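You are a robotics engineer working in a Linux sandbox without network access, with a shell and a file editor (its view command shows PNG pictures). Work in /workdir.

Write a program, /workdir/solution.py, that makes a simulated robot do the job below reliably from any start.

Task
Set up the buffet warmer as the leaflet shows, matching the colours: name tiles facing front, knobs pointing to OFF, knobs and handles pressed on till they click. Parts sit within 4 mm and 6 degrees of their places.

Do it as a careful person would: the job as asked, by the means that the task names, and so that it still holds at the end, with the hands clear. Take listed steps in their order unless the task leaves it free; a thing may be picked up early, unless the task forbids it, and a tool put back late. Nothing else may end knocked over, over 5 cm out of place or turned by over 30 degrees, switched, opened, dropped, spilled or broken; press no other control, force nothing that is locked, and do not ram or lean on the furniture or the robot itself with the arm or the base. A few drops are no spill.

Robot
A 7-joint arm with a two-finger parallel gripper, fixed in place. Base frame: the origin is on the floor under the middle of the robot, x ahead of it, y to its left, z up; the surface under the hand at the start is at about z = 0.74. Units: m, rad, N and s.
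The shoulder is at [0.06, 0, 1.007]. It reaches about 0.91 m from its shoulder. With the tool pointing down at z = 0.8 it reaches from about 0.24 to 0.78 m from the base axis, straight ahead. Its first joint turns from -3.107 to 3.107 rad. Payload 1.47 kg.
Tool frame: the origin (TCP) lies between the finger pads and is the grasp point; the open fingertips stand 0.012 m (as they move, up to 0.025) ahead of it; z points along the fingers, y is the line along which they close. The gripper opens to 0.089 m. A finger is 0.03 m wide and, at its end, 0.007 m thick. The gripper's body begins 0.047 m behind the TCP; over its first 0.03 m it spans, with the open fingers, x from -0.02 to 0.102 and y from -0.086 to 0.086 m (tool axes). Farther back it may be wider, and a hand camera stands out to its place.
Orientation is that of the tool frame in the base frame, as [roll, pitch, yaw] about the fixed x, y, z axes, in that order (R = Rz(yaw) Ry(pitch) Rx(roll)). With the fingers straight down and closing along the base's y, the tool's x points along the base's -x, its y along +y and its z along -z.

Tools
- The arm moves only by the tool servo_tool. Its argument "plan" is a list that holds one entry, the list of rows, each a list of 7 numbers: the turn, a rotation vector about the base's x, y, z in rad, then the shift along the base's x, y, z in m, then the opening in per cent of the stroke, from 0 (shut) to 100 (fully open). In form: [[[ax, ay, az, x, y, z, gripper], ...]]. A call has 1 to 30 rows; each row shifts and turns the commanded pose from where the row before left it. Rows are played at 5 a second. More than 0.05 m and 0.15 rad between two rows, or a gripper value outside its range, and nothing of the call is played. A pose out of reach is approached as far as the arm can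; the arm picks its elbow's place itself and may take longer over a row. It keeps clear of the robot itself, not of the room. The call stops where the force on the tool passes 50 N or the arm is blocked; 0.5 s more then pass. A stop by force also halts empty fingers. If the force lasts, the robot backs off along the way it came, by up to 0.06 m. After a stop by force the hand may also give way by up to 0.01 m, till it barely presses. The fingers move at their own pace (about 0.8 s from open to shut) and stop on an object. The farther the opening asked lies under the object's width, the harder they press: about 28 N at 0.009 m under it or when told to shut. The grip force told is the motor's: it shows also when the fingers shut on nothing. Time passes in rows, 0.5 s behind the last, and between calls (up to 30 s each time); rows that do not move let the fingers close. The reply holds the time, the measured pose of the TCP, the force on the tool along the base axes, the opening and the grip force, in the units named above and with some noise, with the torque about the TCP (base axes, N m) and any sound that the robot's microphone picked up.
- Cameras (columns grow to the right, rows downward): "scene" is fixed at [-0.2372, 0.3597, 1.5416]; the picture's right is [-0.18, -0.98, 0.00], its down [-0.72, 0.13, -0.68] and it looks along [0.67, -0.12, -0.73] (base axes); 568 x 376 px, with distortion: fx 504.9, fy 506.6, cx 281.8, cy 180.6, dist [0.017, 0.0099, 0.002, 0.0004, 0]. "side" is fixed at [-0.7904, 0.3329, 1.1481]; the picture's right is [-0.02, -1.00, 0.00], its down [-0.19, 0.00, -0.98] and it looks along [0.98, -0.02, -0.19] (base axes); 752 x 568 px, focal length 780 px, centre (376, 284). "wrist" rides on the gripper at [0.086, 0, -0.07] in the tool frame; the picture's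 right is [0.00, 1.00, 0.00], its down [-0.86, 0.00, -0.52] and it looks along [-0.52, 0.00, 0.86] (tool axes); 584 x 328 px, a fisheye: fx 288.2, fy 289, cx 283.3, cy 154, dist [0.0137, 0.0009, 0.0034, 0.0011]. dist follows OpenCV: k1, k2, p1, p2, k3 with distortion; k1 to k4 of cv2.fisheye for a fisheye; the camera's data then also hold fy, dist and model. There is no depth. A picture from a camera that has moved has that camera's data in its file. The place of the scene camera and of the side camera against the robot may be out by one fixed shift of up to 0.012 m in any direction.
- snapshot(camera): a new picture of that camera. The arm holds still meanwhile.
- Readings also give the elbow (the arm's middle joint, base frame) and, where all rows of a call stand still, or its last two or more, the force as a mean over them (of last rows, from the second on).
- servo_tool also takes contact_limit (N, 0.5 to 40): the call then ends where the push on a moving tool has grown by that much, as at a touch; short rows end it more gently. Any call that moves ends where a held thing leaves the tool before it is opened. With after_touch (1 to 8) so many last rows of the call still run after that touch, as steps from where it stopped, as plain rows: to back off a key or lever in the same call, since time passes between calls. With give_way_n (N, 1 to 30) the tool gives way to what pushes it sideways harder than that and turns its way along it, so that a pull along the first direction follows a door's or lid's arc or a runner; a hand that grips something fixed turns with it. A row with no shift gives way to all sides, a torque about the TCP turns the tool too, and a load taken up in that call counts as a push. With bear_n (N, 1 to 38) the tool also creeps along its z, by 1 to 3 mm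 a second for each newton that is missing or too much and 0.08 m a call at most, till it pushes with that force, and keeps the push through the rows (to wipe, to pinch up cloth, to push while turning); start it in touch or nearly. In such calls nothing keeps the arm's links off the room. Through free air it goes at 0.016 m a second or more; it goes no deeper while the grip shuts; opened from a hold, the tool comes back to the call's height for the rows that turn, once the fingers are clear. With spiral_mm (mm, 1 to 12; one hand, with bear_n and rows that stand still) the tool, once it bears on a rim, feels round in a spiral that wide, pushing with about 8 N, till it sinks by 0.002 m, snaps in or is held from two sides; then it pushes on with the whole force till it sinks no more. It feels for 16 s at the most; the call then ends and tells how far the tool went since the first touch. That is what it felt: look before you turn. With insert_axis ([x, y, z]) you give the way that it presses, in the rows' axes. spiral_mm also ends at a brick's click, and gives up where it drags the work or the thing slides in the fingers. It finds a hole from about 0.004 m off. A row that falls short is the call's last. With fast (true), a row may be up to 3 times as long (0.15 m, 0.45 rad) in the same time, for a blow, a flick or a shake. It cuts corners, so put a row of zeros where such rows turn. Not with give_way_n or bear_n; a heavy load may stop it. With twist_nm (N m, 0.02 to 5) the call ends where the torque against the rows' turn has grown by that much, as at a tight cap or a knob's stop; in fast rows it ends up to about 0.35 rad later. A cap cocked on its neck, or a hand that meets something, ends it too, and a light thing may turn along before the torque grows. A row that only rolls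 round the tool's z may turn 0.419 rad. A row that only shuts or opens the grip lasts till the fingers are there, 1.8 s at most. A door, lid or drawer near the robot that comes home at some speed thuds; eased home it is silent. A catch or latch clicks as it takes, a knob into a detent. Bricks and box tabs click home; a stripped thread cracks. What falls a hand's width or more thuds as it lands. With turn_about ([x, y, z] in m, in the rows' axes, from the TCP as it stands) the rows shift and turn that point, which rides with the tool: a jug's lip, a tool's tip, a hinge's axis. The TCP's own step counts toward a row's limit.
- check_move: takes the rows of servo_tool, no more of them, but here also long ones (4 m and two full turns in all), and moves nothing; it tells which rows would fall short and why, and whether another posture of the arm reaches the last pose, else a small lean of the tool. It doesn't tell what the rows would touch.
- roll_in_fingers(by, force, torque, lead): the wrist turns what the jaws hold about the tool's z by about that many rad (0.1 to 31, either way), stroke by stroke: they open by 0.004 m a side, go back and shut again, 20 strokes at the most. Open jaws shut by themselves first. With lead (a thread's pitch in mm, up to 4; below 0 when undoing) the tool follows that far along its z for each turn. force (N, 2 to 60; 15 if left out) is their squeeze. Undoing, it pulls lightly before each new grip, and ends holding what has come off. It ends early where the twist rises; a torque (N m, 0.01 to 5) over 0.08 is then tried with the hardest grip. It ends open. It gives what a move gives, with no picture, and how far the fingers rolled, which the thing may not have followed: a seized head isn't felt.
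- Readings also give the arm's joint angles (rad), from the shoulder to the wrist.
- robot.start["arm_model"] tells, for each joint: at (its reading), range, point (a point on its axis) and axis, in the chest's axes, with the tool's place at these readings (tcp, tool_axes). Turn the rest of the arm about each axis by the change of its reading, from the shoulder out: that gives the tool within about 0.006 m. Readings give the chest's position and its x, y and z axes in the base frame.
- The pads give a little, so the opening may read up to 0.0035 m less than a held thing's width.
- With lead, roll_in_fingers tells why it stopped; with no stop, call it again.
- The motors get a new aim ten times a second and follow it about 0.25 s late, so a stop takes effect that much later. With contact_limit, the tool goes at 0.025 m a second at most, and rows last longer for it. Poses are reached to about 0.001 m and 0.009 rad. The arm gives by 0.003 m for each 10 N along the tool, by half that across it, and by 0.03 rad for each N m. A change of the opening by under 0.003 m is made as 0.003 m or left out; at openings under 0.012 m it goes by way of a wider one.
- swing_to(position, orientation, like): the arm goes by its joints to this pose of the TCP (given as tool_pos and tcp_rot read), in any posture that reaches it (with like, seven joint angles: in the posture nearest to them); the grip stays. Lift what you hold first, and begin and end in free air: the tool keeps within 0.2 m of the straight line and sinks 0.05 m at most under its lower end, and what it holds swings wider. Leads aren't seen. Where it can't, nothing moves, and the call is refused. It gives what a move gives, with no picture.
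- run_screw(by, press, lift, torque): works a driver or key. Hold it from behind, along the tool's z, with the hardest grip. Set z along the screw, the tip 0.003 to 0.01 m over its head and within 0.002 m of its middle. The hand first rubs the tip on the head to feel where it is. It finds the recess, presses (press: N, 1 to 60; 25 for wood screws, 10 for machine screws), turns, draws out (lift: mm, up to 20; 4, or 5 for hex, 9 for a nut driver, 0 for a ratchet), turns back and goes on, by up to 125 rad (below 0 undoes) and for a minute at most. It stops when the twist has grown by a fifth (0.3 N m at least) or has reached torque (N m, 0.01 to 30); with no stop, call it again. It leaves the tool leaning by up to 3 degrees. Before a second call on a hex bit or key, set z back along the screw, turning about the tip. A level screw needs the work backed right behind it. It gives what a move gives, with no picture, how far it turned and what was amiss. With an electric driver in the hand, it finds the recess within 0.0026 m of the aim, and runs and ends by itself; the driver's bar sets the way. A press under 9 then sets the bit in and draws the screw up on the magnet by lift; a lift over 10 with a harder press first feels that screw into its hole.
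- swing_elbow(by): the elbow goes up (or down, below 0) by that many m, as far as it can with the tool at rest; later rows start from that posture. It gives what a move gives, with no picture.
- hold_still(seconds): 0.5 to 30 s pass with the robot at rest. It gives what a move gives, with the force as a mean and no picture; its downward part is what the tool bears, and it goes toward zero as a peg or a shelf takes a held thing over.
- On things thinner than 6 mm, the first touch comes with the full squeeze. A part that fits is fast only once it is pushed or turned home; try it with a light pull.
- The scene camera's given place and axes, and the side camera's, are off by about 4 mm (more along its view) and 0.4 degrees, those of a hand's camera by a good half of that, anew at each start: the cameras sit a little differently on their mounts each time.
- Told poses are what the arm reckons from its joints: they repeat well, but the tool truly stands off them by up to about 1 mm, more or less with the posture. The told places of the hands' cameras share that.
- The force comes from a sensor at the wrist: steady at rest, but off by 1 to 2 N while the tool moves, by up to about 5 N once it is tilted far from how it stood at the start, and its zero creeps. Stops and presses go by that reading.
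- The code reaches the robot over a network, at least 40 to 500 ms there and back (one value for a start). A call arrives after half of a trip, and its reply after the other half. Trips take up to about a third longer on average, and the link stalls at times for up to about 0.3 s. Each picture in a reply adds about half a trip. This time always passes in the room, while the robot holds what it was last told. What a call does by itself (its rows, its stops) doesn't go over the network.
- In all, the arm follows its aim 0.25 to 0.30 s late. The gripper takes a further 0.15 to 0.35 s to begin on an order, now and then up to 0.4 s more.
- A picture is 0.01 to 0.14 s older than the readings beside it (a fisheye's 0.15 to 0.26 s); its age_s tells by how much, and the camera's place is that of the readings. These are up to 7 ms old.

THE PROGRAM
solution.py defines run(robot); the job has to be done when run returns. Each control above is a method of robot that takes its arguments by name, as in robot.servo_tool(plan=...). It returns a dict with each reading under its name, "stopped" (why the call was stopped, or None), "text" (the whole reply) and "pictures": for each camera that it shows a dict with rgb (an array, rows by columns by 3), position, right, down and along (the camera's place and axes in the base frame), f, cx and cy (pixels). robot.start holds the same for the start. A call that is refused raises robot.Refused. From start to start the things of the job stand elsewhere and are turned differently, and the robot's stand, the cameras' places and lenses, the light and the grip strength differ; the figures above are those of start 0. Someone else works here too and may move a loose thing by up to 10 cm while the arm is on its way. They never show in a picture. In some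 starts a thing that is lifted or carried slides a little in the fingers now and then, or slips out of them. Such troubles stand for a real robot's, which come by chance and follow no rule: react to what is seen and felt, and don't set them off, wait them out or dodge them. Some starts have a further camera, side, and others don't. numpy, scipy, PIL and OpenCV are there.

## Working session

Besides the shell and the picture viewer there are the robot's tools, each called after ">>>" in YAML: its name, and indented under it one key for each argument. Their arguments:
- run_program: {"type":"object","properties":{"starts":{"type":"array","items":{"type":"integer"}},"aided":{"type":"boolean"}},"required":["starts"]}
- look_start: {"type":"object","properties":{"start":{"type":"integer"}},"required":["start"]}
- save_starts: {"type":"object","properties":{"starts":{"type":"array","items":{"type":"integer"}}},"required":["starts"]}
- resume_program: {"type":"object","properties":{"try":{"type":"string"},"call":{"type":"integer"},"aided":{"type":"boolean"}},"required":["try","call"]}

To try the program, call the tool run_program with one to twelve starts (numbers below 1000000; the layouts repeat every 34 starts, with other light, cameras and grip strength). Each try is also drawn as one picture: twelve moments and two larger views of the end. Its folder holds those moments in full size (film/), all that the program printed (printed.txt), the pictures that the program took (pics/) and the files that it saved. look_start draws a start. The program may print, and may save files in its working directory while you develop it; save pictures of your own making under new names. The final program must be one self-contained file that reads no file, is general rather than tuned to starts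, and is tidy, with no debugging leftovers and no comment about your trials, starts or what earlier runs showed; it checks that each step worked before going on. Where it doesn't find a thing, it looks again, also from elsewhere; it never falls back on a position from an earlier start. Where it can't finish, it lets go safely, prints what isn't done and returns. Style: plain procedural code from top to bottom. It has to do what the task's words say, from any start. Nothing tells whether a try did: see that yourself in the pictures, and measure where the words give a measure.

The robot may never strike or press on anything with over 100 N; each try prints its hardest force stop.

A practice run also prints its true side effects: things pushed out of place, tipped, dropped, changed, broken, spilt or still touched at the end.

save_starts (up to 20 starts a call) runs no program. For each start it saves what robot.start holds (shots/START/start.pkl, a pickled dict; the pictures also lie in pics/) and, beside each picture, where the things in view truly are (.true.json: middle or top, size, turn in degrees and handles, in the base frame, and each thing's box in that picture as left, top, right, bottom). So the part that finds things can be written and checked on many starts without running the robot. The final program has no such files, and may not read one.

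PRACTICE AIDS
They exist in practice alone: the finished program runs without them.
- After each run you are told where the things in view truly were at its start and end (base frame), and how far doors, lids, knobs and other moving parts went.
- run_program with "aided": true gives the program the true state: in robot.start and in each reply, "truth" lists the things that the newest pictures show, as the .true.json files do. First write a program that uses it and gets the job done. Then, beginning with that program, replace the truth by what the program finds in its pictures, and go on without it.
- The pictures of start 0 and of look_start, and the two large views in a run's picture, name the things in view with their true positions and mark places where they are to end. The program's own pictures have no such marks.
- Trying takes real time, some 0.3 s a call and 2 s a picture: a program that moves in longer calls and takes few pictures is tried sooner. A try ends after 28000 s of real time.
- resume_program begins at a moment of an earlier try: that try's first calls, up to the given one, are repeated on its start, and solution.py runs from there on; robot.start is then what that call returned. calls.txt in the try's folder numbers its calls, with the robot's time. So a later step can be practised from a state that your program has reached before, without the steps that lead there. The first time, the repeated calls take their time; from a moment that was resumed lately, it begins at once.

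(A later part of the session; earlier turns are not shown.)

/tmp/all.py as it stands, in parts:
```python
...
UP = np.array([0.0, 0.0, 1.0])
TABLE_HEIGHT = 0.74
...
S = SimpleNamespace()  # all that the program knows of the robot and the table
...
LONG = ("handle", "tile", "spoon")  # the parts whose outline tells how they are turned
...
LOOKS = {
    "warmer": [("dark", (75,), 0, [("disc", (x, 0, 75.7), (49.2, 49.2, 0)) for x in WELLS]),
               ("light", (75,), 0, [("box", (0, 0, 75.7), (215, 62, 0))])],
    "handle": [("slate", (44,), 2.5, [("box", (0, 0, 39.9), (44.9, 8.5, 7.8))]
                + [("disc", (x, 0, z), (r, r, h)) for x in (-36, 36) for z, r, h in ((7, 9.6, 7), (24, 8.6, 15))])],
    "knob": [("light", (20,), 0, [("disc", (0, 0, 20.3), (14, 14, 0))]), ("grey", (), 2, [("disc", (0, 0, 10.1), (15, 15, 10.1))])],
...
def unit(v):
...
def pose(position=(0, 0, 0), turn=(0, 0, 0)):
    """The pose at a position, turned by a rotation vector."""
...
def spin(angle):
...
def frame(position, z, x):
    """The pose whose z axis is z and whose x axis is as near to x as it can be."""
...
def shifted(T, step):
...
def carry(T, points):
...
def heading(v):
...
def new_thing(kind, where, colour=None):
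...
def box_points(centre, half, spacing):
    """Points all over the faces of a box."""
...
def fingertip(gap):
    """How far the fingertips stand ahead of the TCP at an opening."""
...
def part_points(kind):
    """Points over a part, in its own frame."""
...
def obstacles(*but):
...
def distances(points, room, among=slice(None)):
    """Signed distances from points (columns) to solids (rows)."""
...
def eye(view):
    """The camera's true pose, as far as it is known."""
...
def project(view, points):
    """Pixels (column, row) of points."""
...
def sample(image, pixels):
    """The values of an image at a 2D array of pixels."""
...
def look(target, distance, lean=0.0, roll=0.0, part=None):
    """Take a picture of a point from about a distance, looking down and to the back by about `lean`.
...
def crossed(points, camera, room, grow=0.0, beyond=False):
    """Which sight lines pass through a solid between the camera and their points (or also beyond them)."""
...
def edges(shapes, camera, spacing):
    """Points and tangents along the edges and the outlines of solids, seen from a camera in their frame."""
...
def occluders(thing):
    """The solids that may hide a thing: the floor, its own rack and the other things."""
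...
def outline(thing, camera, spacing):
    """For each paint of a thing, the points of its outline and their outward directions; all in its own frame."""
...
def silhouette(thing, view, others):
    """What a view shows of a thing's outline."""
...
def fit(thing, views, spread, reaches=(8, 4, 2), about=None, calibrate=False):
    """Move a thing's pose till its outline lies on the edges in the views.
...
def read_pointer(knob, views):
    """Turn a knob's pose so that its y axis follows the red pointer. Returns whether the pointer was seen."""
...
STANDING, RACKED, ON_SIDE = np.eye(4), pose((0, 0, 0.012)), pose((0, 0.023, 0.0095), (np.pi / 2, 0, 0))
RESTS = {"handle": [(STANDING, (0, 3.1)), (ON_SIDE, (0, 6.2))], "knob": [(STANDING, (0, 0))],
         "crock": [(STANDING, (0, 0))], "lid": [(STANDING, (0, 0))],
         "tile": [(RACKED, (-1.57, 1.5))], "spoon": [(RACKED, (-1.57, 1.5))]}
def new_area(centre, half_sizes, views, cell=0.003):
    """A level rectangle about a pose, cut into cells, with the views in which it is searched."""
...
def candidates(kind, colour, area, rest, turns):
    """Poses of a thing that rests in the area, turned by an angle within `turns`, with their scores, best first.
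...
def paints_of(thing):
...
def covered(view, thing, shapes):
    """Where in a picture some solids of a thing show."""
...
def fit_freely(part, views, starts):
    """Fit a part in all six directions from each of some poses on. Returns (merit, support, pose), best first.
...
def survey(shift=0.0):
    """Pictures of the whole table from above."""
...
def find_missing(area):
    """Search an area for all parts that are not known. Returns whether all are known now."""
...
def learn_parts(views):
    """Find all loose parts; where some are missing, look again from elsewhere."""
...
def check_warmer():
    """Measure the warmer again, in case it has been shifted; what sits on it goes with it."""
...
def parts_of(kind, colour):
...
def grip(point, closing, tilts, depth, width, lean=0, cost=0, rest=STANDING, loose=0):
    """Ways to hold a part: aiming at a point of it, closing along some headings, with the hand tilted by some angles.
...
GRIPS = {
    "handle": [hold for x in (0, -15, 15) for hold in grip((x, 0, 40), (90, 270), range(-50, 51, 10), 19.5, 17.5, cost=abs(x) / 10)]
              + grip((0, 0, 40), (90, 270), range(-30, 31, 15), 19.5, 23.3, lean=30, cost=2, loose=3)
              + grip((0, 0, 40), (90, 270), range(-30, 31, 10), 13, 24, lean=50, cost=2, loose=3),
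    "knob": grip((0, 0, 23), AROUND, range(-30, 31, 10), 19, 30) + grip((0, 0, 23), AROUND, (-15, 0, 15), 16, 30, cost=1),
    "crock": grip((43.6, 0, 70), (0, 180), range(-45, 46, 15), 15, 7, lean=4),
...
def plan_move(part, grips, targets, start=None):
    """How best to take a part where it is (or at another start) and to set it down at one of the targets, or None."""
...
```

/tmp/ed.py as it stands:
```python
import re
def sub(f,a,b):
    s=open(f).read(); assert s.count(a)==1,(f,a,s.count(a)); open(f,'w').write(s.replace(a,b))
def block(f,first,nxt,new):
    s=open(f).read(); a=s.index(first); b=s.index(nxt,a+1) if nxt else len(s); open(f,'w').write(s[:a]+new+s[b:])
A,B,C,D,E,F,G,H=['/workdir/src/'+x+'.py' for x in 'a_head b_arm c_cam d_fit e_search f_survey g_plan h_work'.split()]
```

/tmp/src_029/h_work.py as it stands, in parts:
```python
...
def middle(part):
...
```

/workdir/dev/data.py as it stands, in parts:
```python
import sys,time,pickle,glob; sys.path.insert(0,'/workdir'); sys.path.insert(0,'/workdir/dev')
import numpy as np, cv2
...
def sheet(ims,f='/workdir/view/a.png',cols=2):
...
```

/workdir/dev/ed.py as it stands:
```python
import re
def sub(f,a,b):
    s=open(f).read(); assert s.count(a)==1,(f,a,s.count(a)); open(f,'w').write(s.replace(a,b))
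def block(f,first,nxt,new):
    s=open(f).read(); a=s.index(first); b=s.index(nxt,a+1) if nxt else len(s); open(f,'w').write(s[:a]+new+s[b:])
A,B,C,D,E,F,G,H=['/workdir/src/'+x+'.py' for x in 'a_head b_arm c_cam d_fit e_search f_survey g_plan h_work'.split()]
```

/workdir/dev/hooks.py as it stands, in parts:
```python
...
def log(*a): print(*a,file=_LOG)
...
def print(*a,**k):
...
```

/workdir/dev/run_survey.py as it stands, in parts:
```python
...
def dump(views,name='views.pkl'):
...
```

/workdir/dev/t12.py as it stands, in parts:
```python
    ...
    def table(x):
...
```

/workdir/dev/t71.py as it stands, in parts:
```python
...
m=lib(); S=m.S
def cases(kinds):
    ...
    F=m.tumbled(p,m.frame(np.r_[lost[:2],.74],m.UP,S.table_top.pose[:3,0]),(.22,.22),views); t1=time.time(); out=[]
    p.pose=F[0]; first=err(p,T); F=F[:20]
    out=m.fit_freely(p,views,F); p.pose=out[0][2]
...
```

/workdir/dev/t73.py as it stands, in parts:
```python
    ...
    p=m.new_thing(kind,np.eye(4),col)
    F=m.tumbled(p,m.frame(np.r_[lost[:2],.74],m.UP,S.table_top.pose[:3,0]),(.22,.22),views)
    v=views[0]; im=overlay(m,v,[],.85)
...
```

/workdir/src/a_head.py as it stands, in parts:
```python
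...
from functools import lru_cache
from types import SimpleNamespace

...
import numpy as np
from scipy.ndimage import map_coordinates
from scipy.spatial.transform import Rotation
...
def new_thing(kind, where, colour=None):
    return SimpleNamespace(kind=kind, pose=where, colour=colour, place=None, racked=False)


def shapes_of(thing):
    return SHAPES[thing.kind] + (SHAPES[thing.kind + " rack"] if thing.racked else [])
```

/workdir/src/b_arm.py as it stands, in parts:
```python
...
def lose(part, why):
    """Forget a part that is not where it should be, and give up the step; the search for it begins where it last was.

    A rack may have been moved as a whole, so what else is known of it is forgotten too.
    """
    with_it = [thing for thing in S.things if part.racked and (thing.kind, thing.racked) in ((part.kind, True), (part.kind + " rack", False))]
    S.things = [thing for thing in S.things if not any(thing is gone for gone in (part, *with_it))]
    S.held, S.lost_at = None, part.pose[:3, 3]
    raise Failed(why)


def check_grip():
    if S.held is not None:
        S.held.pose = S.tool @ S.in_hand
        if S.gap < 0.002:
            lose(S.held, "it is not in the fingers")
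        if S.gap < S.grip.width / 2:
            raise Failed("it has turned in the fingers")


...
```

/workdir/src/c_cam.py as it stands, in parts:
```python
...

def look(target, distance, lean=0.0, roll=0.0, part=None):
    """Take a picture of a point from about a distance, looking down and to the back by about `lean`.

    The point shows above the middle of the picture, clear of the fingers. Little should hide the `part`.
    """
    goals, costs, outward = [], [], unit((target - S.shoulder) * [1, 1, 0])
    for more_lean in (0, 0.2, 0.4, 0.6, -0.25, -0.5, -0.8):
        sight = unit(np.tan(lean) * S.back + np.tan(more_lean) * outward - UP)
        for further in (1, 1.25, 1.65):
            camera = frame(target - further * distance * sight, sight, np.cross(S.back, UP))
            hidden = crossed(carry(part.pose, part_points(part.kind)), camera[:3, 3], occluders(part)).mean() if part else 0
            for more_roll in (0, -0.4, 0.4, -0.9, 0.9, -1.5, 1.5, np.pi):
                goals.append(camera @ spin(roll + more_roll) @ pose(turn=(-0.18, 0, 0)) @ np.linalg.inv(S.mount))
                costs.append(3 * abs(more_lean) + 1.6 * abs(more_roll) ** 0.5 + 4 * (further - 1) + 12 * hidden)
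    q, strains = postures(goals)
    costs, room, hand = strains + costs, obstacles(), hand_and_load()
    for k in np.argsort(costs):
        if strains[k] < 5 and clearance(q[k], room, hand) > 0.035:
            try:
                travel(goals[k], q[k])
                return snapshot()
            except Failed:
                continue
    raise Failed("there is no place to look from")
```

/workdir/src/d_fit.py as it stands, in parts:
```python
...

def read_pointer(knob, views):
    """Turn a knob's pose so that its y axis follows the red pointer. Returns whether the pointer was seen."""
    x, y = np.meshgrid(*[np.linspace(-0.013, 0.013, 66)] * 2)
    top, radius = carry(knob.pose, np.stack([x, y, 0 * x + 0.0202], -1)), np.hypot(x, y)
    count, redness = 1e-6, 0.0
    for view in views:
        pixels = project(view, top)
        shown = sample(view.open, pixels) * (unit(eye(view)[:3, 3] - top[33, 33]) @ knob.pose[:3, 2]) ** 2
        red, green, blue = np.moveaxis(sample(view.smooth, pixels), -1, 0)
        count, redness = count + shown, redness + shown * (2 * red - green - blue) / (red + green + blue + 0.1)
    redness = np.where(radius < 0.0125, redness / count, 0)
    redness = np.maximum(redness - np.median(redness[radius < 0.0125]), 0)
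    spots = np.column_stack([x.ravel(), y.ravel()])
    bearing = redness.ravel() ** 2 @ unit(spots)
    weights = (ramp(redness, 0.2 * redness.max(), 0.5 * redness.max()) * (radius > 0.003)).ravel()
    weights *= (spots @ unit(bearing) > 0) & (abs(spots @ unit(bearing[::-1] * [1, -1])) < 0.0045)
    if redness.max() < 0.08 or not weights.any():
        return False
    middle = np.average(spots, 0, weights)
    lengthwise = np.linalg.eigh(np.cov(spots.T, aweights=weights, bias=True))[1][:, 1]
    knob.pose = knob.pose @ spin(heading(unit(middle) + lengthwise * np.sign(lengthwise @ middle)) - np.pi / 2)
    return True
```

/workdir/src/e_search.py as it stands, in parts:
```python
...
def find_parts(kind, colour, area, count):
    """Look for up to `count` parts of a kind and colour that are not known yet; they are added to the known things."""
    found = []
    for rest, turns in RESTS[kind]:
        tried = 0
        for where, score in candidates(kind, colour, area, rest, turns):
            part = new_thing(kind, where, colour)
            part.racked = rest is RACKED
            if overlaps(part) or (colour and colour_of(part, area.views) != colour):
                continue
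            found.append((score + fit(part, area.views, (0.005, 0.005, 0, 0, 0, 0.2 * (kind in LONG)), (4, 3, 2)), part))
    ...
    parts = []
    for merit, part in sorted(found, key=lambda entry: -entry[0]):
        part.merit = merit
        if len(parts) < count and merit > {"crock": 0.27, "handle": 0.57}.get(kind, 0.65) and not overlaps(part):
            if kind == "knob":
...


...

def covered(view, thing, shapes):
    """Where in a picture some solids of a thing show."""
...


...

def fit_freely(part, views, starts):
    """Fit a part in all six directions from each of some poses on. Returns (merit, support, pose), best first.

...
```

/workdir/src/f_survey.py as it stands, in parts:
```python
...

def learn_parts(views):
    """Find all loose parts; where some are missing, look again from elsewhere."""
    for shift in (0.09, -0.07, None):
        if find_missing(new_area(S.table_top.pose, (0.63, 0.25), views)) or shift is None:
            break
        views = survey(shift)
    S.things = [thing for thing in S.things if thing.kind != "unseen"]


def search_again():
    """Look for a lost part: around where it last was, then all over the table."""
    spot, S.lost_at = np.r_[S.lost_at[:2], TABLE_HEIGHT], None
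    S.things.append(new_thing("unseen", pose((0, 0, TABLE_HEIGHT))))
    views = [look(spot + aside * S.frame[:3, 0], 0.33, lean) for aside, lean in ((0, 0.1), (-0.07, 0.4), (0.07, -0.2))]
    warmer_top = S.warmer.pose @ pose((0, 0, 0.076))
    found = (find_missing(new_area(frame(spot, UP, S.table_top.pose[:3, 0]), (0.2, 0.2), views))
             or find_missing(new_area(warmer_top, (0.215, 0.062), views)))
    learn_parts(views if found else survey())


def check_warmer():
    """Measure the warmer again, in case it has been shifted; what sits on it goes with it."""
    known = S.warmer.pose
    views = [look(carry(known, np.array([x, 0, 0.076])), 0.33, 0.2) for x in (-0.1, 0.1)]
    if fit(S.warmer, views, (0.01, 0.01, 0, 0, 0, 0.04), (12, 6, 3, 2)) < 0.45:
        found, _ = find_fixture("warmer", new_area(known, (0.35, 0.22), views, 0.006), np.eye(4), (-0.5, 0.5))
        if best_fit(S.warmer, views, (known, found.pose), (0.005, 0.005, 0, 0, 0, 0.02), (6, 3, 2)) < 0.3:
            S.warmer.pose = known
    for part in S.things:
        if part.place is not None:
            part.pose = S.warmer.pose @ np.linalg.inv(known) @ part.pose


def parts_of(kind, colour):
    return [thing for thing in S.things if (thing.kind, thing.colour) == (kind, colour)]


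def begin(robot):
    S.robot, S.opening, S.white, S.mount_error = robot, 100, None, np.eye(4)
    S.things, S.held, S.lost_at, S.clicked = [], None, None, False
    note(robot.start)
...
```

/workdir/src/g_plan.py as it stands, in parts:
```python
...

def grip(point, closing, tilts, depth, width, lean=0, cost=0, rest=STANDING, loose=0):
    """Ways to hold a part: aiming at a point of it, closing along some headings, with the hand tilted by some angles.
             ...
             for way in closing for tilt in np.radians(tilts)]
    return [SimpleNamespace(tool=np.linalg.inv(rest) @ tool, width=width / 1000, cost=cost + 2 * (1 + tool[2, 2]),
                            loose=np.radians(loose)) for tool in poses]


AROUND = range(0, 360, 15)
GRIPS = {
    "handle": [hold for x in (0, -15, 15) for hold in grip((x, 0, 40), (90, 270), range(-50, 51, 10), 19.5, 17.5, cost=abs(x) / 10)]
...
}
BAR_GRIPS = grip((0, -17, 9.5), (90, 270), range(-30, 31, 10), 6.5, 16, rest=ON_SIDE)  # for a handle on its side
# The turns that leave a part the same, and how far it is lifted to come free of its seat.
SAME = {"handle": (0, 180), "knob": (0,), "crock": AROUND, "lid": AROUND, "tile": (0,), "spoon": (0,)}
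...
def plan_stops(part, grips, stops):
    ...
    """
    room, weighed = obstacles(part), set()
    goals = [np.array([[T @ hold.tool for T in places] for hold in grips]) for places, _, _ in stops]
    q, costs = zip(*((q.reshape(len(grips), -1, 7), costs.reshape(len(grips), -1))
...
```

View /workdir/view/a.png

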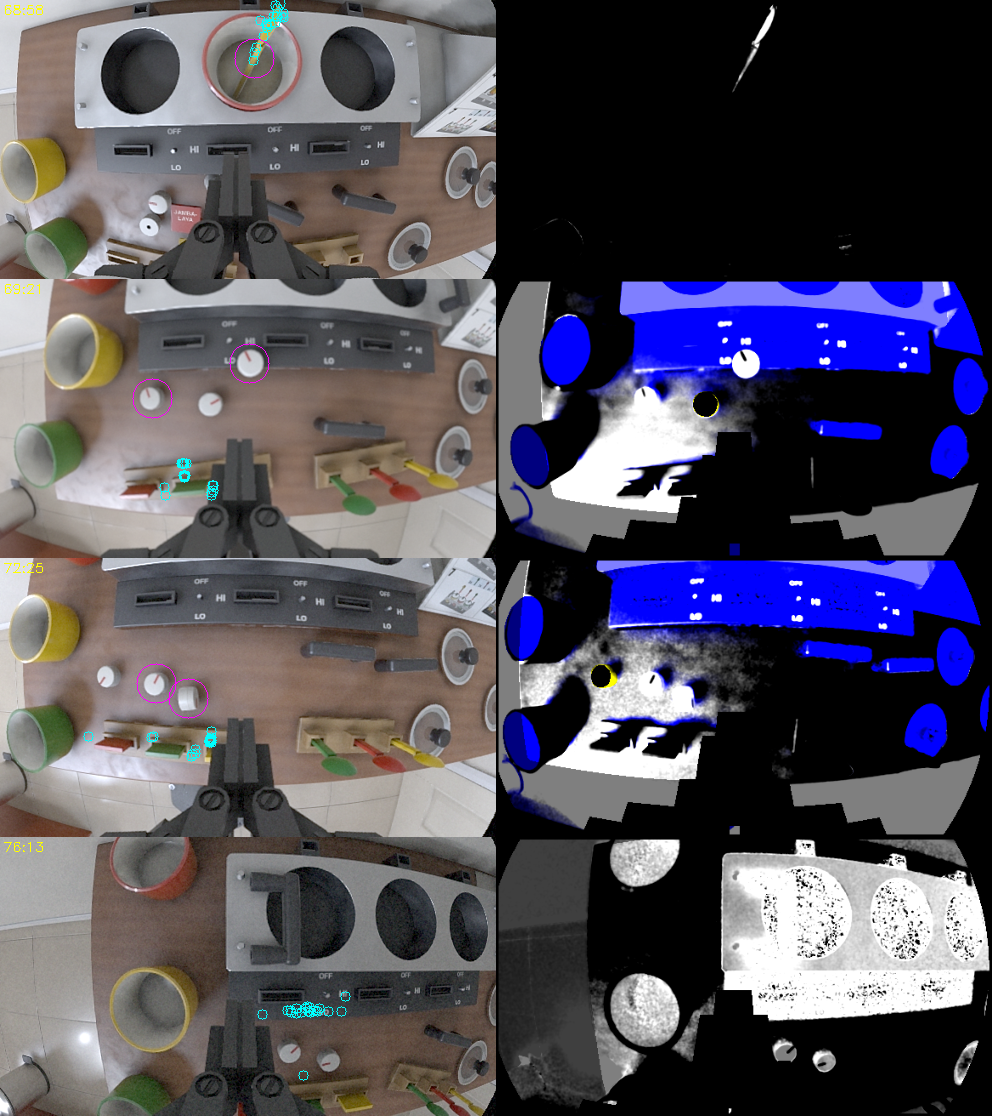

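```bash
cd /workdir; python - <<'E'
import sys; sys.path.insert(0,'/workdir/dev')
from ed import *
block(E,"def covered(","def fit_freely(",'''def unexplained(view, paint, lost):
    """The map of a paint in a view, without the known things that have it."""
    values = view.paint[paint].copy()
    for thing in S.things:
        if thing is not lost and thing.kind in (*RESTS, "leaflet"):
            for shapes in (shapes for own, (*_, shapes) in zip(paints_of(thing), LOOKS[thing.kind]) if own == paint):
                hull = cv2.convexHull(project(view, carry(thing.pose, edges(shapes, np.ones(3), 0.01)[0])).astype(np.int32))
                cv2.polylines(cv2.fillConvexPoly(values, hull, 0), [hull], True, 0, 2)
    return values


def volumes(part, area):
    """What the views show in the cells above an area: the part's paints, and edges (as the square of their normal)."""
    points = carry(area.pose, area.cells + np.arange(0, 0.17, area.cell)[:, None, None, None] * UP)
    count, edged, painted = 0.3, 0, dict.fromkeys(paints_of(part), 0)
    for view in area.views:
        pixels = project(view, points).reshape(-1, points.shape[2], 2)
        shown = sample(view.open, pixels)
        rows, columns = np.gradient(sample(view.smooth, pixels), axis=(0, 1))
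        normals = ((columns + 1j * rows) ** 2).sum(2)
        count, edged = count + shown, edged + shown * normals / (abs(normals) + 0.006)
        painted = {paint: total + shown * sample(unexplained(view, paint, part), pixels) for paint, total in painted.items()}
    shape = points.shape[:3]
    return {paint: (total / count).reshape(shape) for paint, total in painted.items()}, (edged / count).reshape(shape)


def tumbled(part, area):
    """Likely poses of a part that lies anyhow in an area, best first.

    With one side up after the other, its outline from above is laid on edges of its paint at random, and then shaken.
    Places and directions in the level plane are complex numbers, counted in cells.
    """
    (painted, edged), random, found = volumes(part, area), np.random.default_rng(), []
    odds = np.cumsum((abs(edged) * maximum_filter(painted[paints_of(part)[0]], (1, 3, 3))).astype(float) ** 4)

    def at(volume, places, levels):
        cell = [np.rint(values).astype(int) for values in (levels, places.imag, places.real)]
        return volume.ravel()[np.ravel_multi_index(cell, volume.shape, mode="clip")]

    for count in range(55 if part.kind in ("crock", "lid") else 90):
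        up = spin(2.4 * count)[:3, :3] @ pose(turn=(0, np.arccos(1 - (count + 0.5) / 45), 0))[:3, 2]
        tilt = np.linalg.inv(frame((0, 0, 0), up, np.array([1.0, 0.1, 0.1])))
        lines = [(paint, *(carry(tilt, points) / area.cell @ [(1, 0), (1j, 0), (0, 1)]).T, carry(tilt, outward) @ (1, 1j, 0))
                 for paint, points, outward in outline(part, up, 0.009)]
        cell = np.unravel_index(np.searchsorted(odds, random.uniform(0, odds[-1], 2500)), edged.shape)
        _, places, levels, outward = lines[0]
        k = random.integers(len(places), size=len(cell[0]))
        turn = np.exp(1j * np.angle(np.sqrt(edged[cell]) * random.choice((-1, 1), len(k)) / outward[k]))
        place, level = cell[2] + 1j * cell[1] - turn * places[k], cell[0] - levels[k].real
        for shake in (1.2, 0.6, 0):
            score = 0
            for paint, places, levels, outward in lines:
                places, levels, outward = place[:, None] + np.outer(turn, places), level[:, None] + levels.real, np.outer(turn, outward)
                inside, outside = (at(painted[paint], places + step * outward, levels) for step in (-0.6, 1))
                score += (inside * (1 - 0.5 * outside) * (at(edged, places, levels) * outward.conj() ** 2).real).mean(1)
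            best = np.repeat(np.argsort(-score)[:15], 20)
            noise = shake * random.normal(size=(4, len(best))) * (np.arange(len(best)) % 20 > 0)
            place, level, turn = place[best] + noise[0] + 1j * noise[1], level[best] + noise[2], turn[best] * np.exp(0.1j * noise[3])
        where = area.cells[0, 0] + area.cell * np.array([place[0].real, place[0].imag, level[0]])
        found.append((score.max(), area.pose @ pose(where, np.angle(turn[0]) * UP) @ tilt))
    S.scores=sorted([f[0] for f in found])[::-1]
    return [where for _, where in sorted(found, key=lambda entry: -entry[0])]


''')
sub(A,"import map_coordinates","import maximum_filter")
E
cd dev; sed -i 's/F=m.tumbled(p,m.frame(np.r_\[lost\[:2\],.74\],m.UP,S.table_top.pose\[:3,0\]),(.22,.22),views)/F=m.tumbled(p,m.new_area(m.frame(np.r_[lost[:2],.74],m.UP,S.table_top.pose[:3,0]),(.22,.22),views,.004))/; s/first=err(p,T)/first=("%.2f"%S.scores[0],err(p,T))/' t71.py t73.py
export OMP_NUM_THREADS=1; (python t71.py knob,tile,handle a > /tmp/o1 2>&1 &  python t71.py spoon,lid,crock b > /tmp/o2 2>&1; wait); cat /tmp/o1 /tmp/o2 | sed 's/array//g; s/[(),]//g' | tr -d "'"
```

```text
68:15 handle 5.4s 3.2s 0.29 mid [ 72.41 -90.17 156.21] 52 merit 26 sup 0.46 mid [ 84.47 -92.08 191.46] 107
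68:20 knob 4.1s 3.2s 1.22 1mm 8 180 merit 64 sup 0.69 1mm 4 180
68:25 knob 4.3s 3.6s 0.95 8mm 25 180 merit 63 sup 0.68 2mm 41 43
68:30 knob 5.2s 3.6s 1.20 1mm 8 0 merit 73 sup 0.76 1mm 2 0
68:43 tile 2.8s 2.2s 0.58 7mm 102 68 merit 99 sup 0.84 1mm 117 68
68:48 tile 2.6s 2.3s 0.62 8mm 68 90 merit 92 sup 0.89 3mm 100 90
68:53 tile 2.8s 2.3s 0.36 11mm 58 14 merit 61 sup 0.83 1mm 165 14
69:13 handle 6.7s 3.5s 0.28 mid [  64.99 -210.27   27.39] 154 merit 82 sup 0.53 mid [  61.13 -207.85   27.05] 47
69:21 knob 4.5s 3.6s 0.98 7mm 14 0 merit 50 sup 0.55 1mm 1 0
69:26 knob 4.9s 3.5s 1.05 4mm 14 0 merit 57 sup 0.63 0mm 1 0
69:40 tile 3.0s 2.8s 0.41 3mm 171 149 merit 89 sup 0.71 3mm 124 149
69:45 tile 3.7s 2.8s 0.61 4mm 118 70 merit 101 sup 0.85 2mm 115 70
69:50 tile 2.9s 2.6s 0.31 2mm 71 0 merit 52 sup 0.46 7mm 147 0
72:15 handle 8.7s 4.5s 0.31 mid [133.65 -87.53 181.85] 171 merit 33 sup 0.44 mid [134.44 -89.2  187.67] 174
72:20 knob 6.6s 4.5s 1.02 4mm 14 0 merit 57 sup 0.62 1mm 3 0
72:25 knob 7.0s 3.7s 0.92 265mm 85 87 merit 42 sup 0.53 1mm 3 0
72:30 knob 5.3s 3.5s 1.25 2mm 8 0 merit 74 sup 0.76 1mm 4 0
72:43 tile 3.0s 2.3s 0.39 10mm 52 0 merit 47 sup 0.56 16mm 175 0
72:48 tile 3.5s 2.7s 0.67 3mm 68 90 merit 97 sup 0.85 1mm 82 90
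72:53 tile 3.3s 2.8s 0.31 5mm 81 90 merit 60 sup 0.69 1mm 89 90
76:13 handle 8.7s 3.8s 0.26 mid [  9.57  51.82 208.05] 127 merit 48 sup 0.34 mid [-165.2    -8.89   86.58] 106
76:18 handle 8.2s 4.0s 0.29 mid [205.31 -29.14 103.29] 103 merit 49 sup 0.39 mid [203.9  -15.49  93.76] 171
76:23 knob 4.9s 3.7s 1.21 4mm 14 0 merit 72 sup 0.74 1mm 1 0
76:28 knob 5.5s 3.7s 1.04 5mm 8 180 merit 61 sup 0.67 2mm 7 180
76:33 knob 4.9s 4.0s 1.35 16mm 171 180 merit 67 sup 0.68 5mm 18 180
76:46 tile 3.9s 3.0s 0.48 19mm 19 72 merit 54 sup 0.56 2mm 94 72
76:51 tile 3.4s 2.6s 0.59 5mm 89 90 merit 108 sup 0.89 1mm 100 90
76:56 tile 3.4s 2.6s 0.47 2mm 72 108 merit 86 sup 0.83 1mm 113 108
68:38 lid 4.3s 4.2s 0.95 1mm 8 0 merit 288 sup 0.88 1mm 0 0
68:58 spoon 3.6s 2.9s 0.32 69mm 171 40 merit 42 sup 0.50 19mm 142 40
68:63 spoon 4.0s 2.6s 0.48 218mm 8 90 merit 135 sup 0.72 2mm 86 90
68:68 spoon 4.4s 3.2s 0.61 10mm 79 89 merit 240 sup 0.91 4mm 91 89
69:55 spoon 4.3s 2.7s 0.53 12mm 55 89 merit 100 sup 0.75 8mm 82 89
69:60 spoon 3.9s 3.1s 0.51 2mm 55 66 merit 137 sup 0.80 3mm 63 66
69:65 spoon 4.5s 2.8s 0.41 6mm 94 90 merit 73 sup 0.60 2mm 89 90
72:58 spoon 4.9s 3.2s 0.43 285mm 8 89 merit 103 sup 0.67 2mm 89 89
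72:63 spoon 4.4s 2.9s 0.57 1mm 79 89 merit 171 sup 0.76 1mm 95 89
72:68 spoon 4.7s 3.3s 0.49 8mm 55 89 merit 165 sup 0.84 4mm 86 89
76:61 spoon 5.1s 3.6s 0.61 13mm 100 89 merit 162 sup 0.81 4mm 84 89
76:66 spoon 5.2s 3.2s 0.35 12mm 19 31 merit 171 sup 0.91 1mm 31 31
76:71 spoon 5.3s 3.6s 0.42 12mm 124 114 merit 218 sup 0.86 5mm 110 114
77:19 crock 8.0s 7.3s 0.67 4mm 8 0 merit 124 sup 0.52 1mm 1 0
77:24 crock 8.6s 7.1s 0.53 5mm 43 48 merit 112 sup 0.39 2mm 48 48
77:29 crock 5.8s 5.7s 0.65 5mm 8 0 merit 170 sup 0.63 1mm 0 0
77:34 lid 6.2s 5.7s 0.76 3mm 31 31 merit 246 sup 0.81 1mm 30 31
77:39 lid 6.2s 5.0s 0.96 2mm 8 0 merit 291 sup 0.84 1mm 0 0
77:44 lid 6.1s 5.2s 0.86 2mm 25 29 merit 261 sup 0.76 1mm 0 0
78:19 crock 6.2s 6.2s 0.43 3mm 43 39 merit 115 sup 0.42 1mm 40 39
78:24 crock 6.4s 6.8s 0.41 43mm 84 84 merit 47 sup 0.30 3mm 80 84
78:29 crock 7.0s 6.6s 0.59 4mm 8 0 merit 147 sup 0.66 4mm 4 0
78:34 lid 5.9s 5.6s 0.91 6mm 8 0 merit 283 sup 0.86 1mm 0 0
78:39 lid 7.3s 5.1s 0.67 4mm 25 29 merit 110 sup 0.72 1mm 29 29
78:44 lid 6.8s 4.9s 0.96 4mm 8 0 merit 300 sup 0.88 1mm 0 0
82:19 crock 5.3s 5.3s 0.70 4mm 8 0 merit 152 sup 0.60 1mm 0 0
82:24 crock 5.2s 4.5s 0.81 5mm 8 0 merit 256 sup 0.86 1mm 0 0
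82:29 crock 4.2s 3.9s 0.68 5mm 8 0 merit 188 sup 0.69 1mm 0 0
82:34 lid 3.7s 3.7s 0.96 0mm 8 0 merit 295 sup 0.89 2mm 0 0
82:39 lid 4.7s 4.5s 0.92 8mm 8 0 merit 311 sup 0.89 2mm 0 0
82:44 lid 5.6s 3.9s 0.56 27mm 14 13 merit 104 sup 0.87 1mm 13 13
```

```bash
cd /workdir/dev; cat > t74.py <<'E'
from t71 import *
ims=[]; keep=[]
for name,kind,col,views,lost,T in cases(['tile']):
    p=m.new_thing(kind,np.eye(4),col)
    F=m.tumbled(p,m.new_area(m.frame(np.r_[lost[:2],.74],m.UP,S.table_top.pose[:3,0]),(.22,.22),views,.004))
    p.pose=m.fit_freely(p,views,F[:20])[0][2]; keep.append(p.pose)
    x,z=np.meshgrid(np.linspace(-.025,.025,120),np.linspace(.025,-.025,120))
    for flip in (0,np.pi):
        face=p.pose@m.pose((0,0,.022))@m.spin(flip); pts=m.carry(face,np.stack([x,0*x-.003,z],-1))
        c=[m.unit(m.eye(v)[:3,3]-face[:3,3])@-face[:3,1] for v in views]; v=views[np.argmax(c)]
        if max(c)>.25:
            im=(255*np.clip(m.sample(v.smooth,m.project(v,pts))/1.7,0,1)**.7).astype(np.uint8); cv2.putText(im,'%s %.1f'%(name,max(c)),(3,10),0,.35,(0,255,255),1); ims.append(im)
pickle.dump(keep,open('/tmp/tiles.pkl','wb'))
sheet(ims,cols=7)
E
python t74.py
```

```text
(no output)
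```

View /workdir/view/a.png

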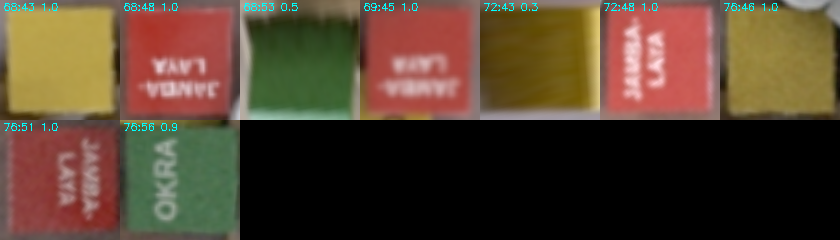

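```bash
cd /workdir; python - <<'E'
import sys; sys.path.insert(0,'/workdir/dev')
from ed import *
sub(A,"colour=colour, place=None, racked=False)","colour=colour, place=None, racked=False, fallen=False)")
sub(A,"from types import","from itertools import islice\nfrom types import")
# arm
sub(B,"    S.held, S.lost_at = None, part.pose[:3, 3]\n","    S.held, S.lost = None, part\n")
sub(B,"""        S.held.pose = S.tool @ S.in_hand
        if S.gap < 0.002:
""","""        S.held.pose = S.tool @ S.in_hand
        S.held.fallen |= S.gap < S.grip.width / 2
        if S.gap < 0.002:
""")
# look
sub(C,'''def look(target, distance, lean=0.0, roll=0.0, part=None):
    """Take a picture of a point from about a distance, looking down and to the back by about `lean`.
''','''def look(target, distance, lean=0.0, roll=0.0, part=None, way=None):
    """Take a picture of a point from about a distance, looking down and by about `lean` to the back (or another way).
''')
sub(C,"unit((target - S.shoulder) * [1, 1, 0])\n    for more_lean","unit((target - S.shoulder) * [1, 1, 0])\n    way = S.back if way is None else way\n    for more_lean")
sub(C,"np.tan(lean) * S.back +","np.tan(lean) * way +")
sub(C,"np.cross(S.back, UP))","np.cross(way, UP))")
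s=open(D).read()
s+='''

def read_name(tile, views):
    """Turn a tile's pose so that its name is on the front, above the middle. Where none shows, the underside is its front."""
    x, z = np.meshgrid(np.linspace(-0.016, 0.016, 33), np.r_[0.004:0.0125:0.001, -0.004:-0.0125:-0.001])
    others, found = occluders(tile), []
    for flip, turn in np.ndindex(2, 4):
        centred = tile.pose @ pose((0, 0, 0.022), flip * np.pi * UP) @ pose(turn=(0, turn * np.pi / 2, 0))
        points, count, strokes = carry(centred, np.stack([x, 0 * x - 0.003, z], -1)), 20, np.zeros(2)
        for view in views:
            camera, pixels = eye(view)[:3, 3], project(view, points)
            shown = sample(view.open, pixels) * ~crossed(points.reshape(-1, 3), camera, others, 0.001).reshape(x.shape)
            shown = (shown[:, 2:] * shown[:, :-2] * (unit(centred[:3, 3] - camera) @ centred[:3, 1] > 0.3)).reshape(2, -1)
            shade = np.log(sample(view.smooth, pixels).sum(2) + 0.1)
            count, strokes = count + shown.sum(1), strokes + (shown * abs(shade[:, 2:] - shade[:, :-2]).reshape(2, -1)).sum(1)
        upper, lower = strokes / count
        S.ink.append(upper - lower)
        found.append((max(upper - lower, 0.03) + 0.01 * centred[2, 1] + 0.005 * centred[2, 2], centred @ pose((0, 0, -0.022))))
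    tile.pose = max(found, key=lambda entry: entry[0])[1]
'''
open(D,'w').write(s)
sub(E,"        part.merit = merit\n","")
block(E,"def fit_freely(",None,'''def could_rest(part):
    """Whether a part touches something, is not sunk in the table, and is not taken for a known one."""
    points = carry(part.pose, part_points(part.kind))
    twins = [middle(other) for other in S.things if other is not part and other.kind == part.kind]
    return (distances(points, occluders(part)).min() < 0.008 and points[:, 2].min() > TABLE_HEIGHT - 0.008
            and all(np.linalg.norm(twin - middle(part)) > 0.012 for twin in twins))


def fit_freely(part, views, starts):
    """Fit a part in all six directions from each of some poses on. Returns (merit, support, pose), best first.

    The merit grows with the length of outline that is borne out, so a pose that hides the part gains nothing.
    """
    found = []
    for part.pose in starts:
        support = fit(part, views, (0.006, 0.006, 0.006, 0.2, 0.2, 0.2), (5, 3, 2), pose(middle(part)))
        length = sum(len(points) for view in views for _, points, _ in silhouette(part, view, occluders(part)))
        found.append(((support - 0.2) * length, support * could_rest(part), part.pose))
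    return sorted((entry for entry in found if entry[1] > 0.25), key=lambda entry: -entry[0])


def lay_flat(part):
    """Set a part that was measured to lie nearly flat on the table or the warmer quite flat on it."""
    if part.kind not in LONG:
        part.pose = frame(part.pose[:3, 3], part.pose[:3, 2], np.cross(UP, part.pose[:3, 2]) + [1e-6, 0, 0])
    axis = part.pose[:3, abs(part.pose[2, :3]).argmax()]
    turn, centre = np.cross(axis * np.sign(axis[2]), UP), pose(middle(part))
    if np.linalg.norm(turn) < 0.07:
        part.pose = centre @ pose(turn=turn) @ np.linalg.inv(centre) @ part.pose
    gap = min(carry(part.pose, part_points(part.kind))[:, 2].min() - TABLE_HEIGHT - np.array([0, 0.032, 0.076]), key=abs)
    part.pose = shifted(part.pose, -gap * (abs(gap) < 0.003) * UP)
''')
sub(E,"    S.scores=sorted([f[0] for f in found])[::-1]\n","")
block(F,"def learn_parts(","def check_warmer(",'''def learn_parts(views):
    """Find all loose parts; where some are missing, look again from elsewhere."""
    for shift in (0.09, -0.07, None):
        if find_missing(new_area(S.table_top.pose, (0.63, 0.25), views)) or shift is None:
            break
        views = survey(shift)
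    S.things = [thing for thing in S.things if thing.kind != "unseen"]


def locate(part):
    """Look at a part from four sides to find out how it lies. Returns whether it shows there."""
    centre, facing = middle(part), heading(part.pose[:3, 1] + 0.1 * part.pose[:3, 2])
    views = [look(centre, 0.21, 0.6, np.pi, part, spin(facing + turn * np.pi / 2)[:3, 0]) for turn in range(4)]
    area = new_area(pose(np.r_[centre[:2], TABLE_HEIGHT]), (0.1, 0.1), views, 0.003)
    found = fit_freely(part, views, [part.pose, *tumbled(part, area)[:12]])
    if found and part.kind == "spoon":
        found = fit_freely(part, views, [found[0][2], found[0][2] @ spin(np.pi)])
    if not found:
        return False
    part.pose = found[0][2]
    if part.kind == "tile":
        read_name(part, views)
    if part.kind == "knob":
        ends = part.pose, part.pose @ pose((0, 0, 0.02), (np.pi, 0, 0))
        part.pose, other = sorted(ends, key=lambda end: -max(unit(eye(view)[:3, 3] - centre) @ end[:3, 2] for view in views))
        if not read_pointer(part, views):
            part.pose = other
    lay_flat(part)
    return True


def find_fallen(part, area):
    """Search an area for a part that may lie anyhow, and look closely at the likeliest spots. Returns whether it was found."""
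    starts, tried = tumbled(part, area)[:20], []
    for level in area, new_area(S.warmer.pose @ pose((0, 0, 0.076)), (0.215, 0.062), area.views):
        for rest, turns in RESTS[part.kind]:
            starts += [where for where, _ in islice(candidates(part.kind, part.colour, level, rest, turns), 3)]
    others, part.racked, part.fallen = S.things, False, True
    for _, _, part.pose in fit_freely(part, area.views, starts):
        if len(tried) < 3 and all(np.linalg.norm(middle(part) - spot) > 0.05 for spot in tried):
            tried.append(middle(part))
            S.things = [*others, part]
            if locate(part):
                return True
    S.things = others
    return False


def search(lost):
    """Look for a lost part: around where it last was, then all over the table."""
    spot, count = np.r_[lost.pose[:2, 3], TABLE_HEIGHT], len(parts_of(lost.kind, lost.colour))
    for centre, half_sizes in (frame(spot, UP, S.frame[:3, 0]), (0.22, 0.22)), (S.table_top.pose, (0.63, 0.27)):
        known, S.things = S.things, [*S.things, new_thing("unseen", pose((0, 0, TABLE_HEIGHT)))]
        try:
            views = (survey(np.random.uniform(-0.08, 0.08)) if centre is S.table_top.pose else
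                     [look(spot + aside * S.frame[:3, 0], 0.33, lean) for aside, lean in ((0, 0.1), (-0.07, 0.4), (0.07, -0.2))])
        finally:
            S.things, S.lost = known, None
        if not lost.fallen:
            find_missing(new_area(centre, half_sizes, views))
        if len(parts_of(lost.kind, lost.colour)) > count or find_fallen(lost, new_area(centre, half_sizes, views, 0.004)):
            return
    print(f"{name(lost.kind, lost.colour)} was not found again")


''')
sub(F,"S.things, S.held, S.lost_at, S.clicked","S.things, S.held, S.lost, S.clicked")
sub(A,"def shapes_of(thing):",'''def name(kind, colour):
    return f"the {colour} {kind}" if colour else f"a {kind}"


def shapes_of(thing):''')
E
sed -n '/^def fetch/,/^def put_down_here/p' src/h_work.py | head -3
```

```text
def fetch(kind, colour, place):
    """Pick up a part for a place, and return it. One that proves to be clicked on there already stays where it is.
```

```bash
cd /workdir; python - <<'E'
import sys; sys.path.insert(0,'/workdir/dev')
from ed import *
block(D,"def read_pointer(","    spots = np.column_stack",'''def read_pointer(knob, views):
    """Turn a knob's pose so that its y axis follows the red pointer. Returns whether its top shows that, and no hole."""
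    x, y = np.meshgrid(*[np.linspace(-0.013, 0.013, 66)] * 2)
    top, radius = carry(knob.pose, np.stack([x, y, 0 * x + 0.0202], -1)), np.hypot(x, y)
    count, redness, brightness = 1e-6, 0.0, 0.0
    for view in views:
        pixels = project(view, top)
        shown = sample(view.open, pixels) * max(unit(eye(view)[:3, 3] - top[33, 33]) @ knob.pose[:3, 2], 0) ** 2
        red, green, blue = np.moveaxis(sample(view.smooth, pixels), -1, 0)
        count, brightness = count + shown, brightness + shown * red
        redness = redness + shown * (2 * red - green - blue) / (red + green + blue + 0.1)
    redness, brightness = np.where(radius < 0.0125, redness / count, 0), brightness / count
    redness = np.maximum(redness - np.median(redness[radius < 0.0125]), 0)
    hole = brightness[radius < 0.002].mean() < 0.55 * np.median(brightness[radius < 0.0125])
''')
sub(D,"    if redness.max() < 0.08 or not weights.any():","    if hole or redness.max() < 0.08 or not weights.any():")
sub(D,"""    middle = np.average(spots, 0, weights)""","""    mean = np.average(spots, 0, weights)""")
sub(D,"heading(unit(middle) + lengthwise * np.sign(lengthwise @ middle))","heading(unit(mean) + lengthwise * np.sign(lengthwise @ mean))")
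sub(F,"heading(part.pose[:3, 1] + 0.1 * part.pose[:3, 2])","heading(part.pose[:3, 1 if abs(part.pose[2, 2]) > 0.9 else 2])")
# grips
sub(G,'''AROUND = range(0, 360, 15)
''','''def pinch(point, closing, width, reach):
    """Ways to hold a part from all sides, closing along some directions in it.

    The fingertips go `reach` past the point: so far across the part, and so far along it. In mm.
    """
    holds = []
    for axis in np.array(closing, float):
        along = UP if abs(axis[2]) < 0.5 else np.array([1.0, 0, 0])
        plane = np.column_stack([np.cross(along, axis), along])
        for angle, hand in np.ndindex(36, 2):
            way = np.round([np.sin(angle * np.pi / 18), np.cos(angle * np.pi / 18)], 9)
            tip = (point + plane @ (np.sign(way) * (reach - 15.5 * abs(way[::-1])))) / 1000
            tool = frame(tip, plane @ way, np.cross(axis, plane @ way) * (1 - 2 * hand)) @ pose((0, 0, -fingertip(width / 1000)))
            holds.append(SimpleNamespace(tool=tool, width=width / 1000, cost=0, loose=0))
    return holds


AROUND = range(0, 360, 15)
''')
sub(G,'''BAR_GRIPS = grip((0, -17, 9.5), (90, 270), range(-30, 31, 10), 6.5, 16, rest=ON_SIDE)  # for a handle on its side
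''','''# For a part that does not stand upright: further grips, and the ways in which it can be laid down.
X, Y, Z = np.eye(3)
PINCHES = {"handle": pinch((0, 0, 40), [Z], 16, (6.5, 15.5)) + pinch((0, 0, 40), [Y], 17.5, (15.5, 6.5)),
           "knob": pinch((0, 0, 10), [spin(turn)[:3, 0] for turn in np.radians(range(0, 180, 30))], 30, (13.5, 8.5)),
           "tile": pinch((0, 0, 22), [X, Z], 44, (2, 14)) + pinch((0, 0, 22), [Y], 6, (6, 6)),
           "spoon": pinch((0, 0, 62), [X], 12, (2.3, 12)) + pinch((0, 0, 104), [X], 34, (2.5, 22)) + pinch((0, 0, 62), [Y], 6, (5, 12)),
           "crock": [], "lid": []}
LYING = {kind: [pose((0, side * length / 2000, height / 1000), (side * np.pi / 2, 0, 0)) for side in sides]
         for kind, length, height, sides in (("handle", 46, 9.5, (1,)), ("knob", 20, 15, (1,)),
                                             ("tile", 44, 3, (1, -1)), ("spoon", 128, 3.5, (1, -1)))}
''')
sub(G,"lean=0, cost=0, rest=STANDING, loose=0)","lean=0, cost=0, loose=0)")
sub(G,"SimpleNamespace(tool=np.linalg.inv(rest) @ tool, width=width / 1000, cost=cost + 2 * (1 + tool[2, 2]),\n                            loose=np.radians(loose)) for tool in poses]","SimpleNamespace(tool=tool, width=width / 1000, cost=cost + 2 * (1 + tool[2, 2]), loose=np.radians(loose))\n            for tool in poses]")
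sub(G,'''    room, weighed = obstacles(part), set()
''','''    grips = [hold for hold in grips if all(min(T[2] @ hold.tool[:, 2] for T in places) < -0.4 for places, _, _ in stops)]
    if not grips:
        return None
    room, weighed = obstacles(part), set()
''')
s=open(G).read()
s+='''

def free_spots(part):
    """The three places on the table that have the most room around them and are in easy reach."""
    spots = carry(S.table_top.pose, box_points((0, 0, 0), (0.54, 0.16, 0), 0.02))
    merit = (np.minimum(distances(spots + 0.1 * UP * 0, obstacles(part, S.table_top)).min(0), 0.12)
             - 0.2 * abs(np.linalg.norm(spots[:, :2], axis=1) - 0.5))
    for _ in range(3):
        spot = spots[merit.argmax()]
        merit[np.linalg.norm(spots - spot, axis=1) < 0.08] = -1
        yield spot


def ready_poses(part, spot):
    """Where a part can be put so that its usual grips serve: in a rack, standing at a spot, or with its bar over a well.

    Over a well a finger gets under the bar of a lying handle, for a slanting grip in which it can be turned upright.
    """
    if part.kind in ("tile", "spoon"):
        return [rack.pose @ spin(turn) for rack in parts_of(part.kind + " rack", None) for turn in (0, np.pi)]
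    if part.kind != "handle":
        return [pose(spot, turn * UP) for turn in np.radians(range(0, 360, 30))]
    return [S.warmer.pose @ pose((x, 0, 0.076), np.radians(turn) * UP) @ pose((0, 0.055, 0)) @ ON_SIDE
            for x, turn in ((0, 270), (-0.125, 270), (0, 90), (0.125, 90))]


def plan_stopover(part, targets):
    """A move that brings a part nearer to a pose from which it can go to the targets: the plan and where it ends, or None."""
    grips, spots = GRIPS[part.kind] + PINCHES[part.kind], list(free_spots(part))
    ready = [ready_poses(part, spot) for spot in spots]
    if part.kind == "handle":
        ready = [[where for where in ready[0] if plan_move(part, GRIPS[part.kind], targets, where)]] * 3
    for ends in ready[:1 if part.kind in LONG else 3]:
        plan = ends and plan_move(part, grips, ends)
        if plan:
            return plan
    for spot, ends in zip(spots, ready):
        halfway = [pose(spot, turn * UP) @ rest for turn in np.radians(range(0, 360, 45)) for rest in LYING.get(part.kind, [])
                   if abs(rest[2, :3] @ part.pose[2, :3]) < 0.5 or rest[2, :3] @ part.pose[2, :3] > 0]
        halfway = [where for where in halfway if ends and plan_move(part, grips, ends, where)]
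        plan = halfway and plan_move(part, grips, halfway)
        if plan:
            return plan
    return None
'''
s=s.replace(" + 0.1 * UP * 0","")
open(G,'w').write(s)
E

```

```text
(no output)
```

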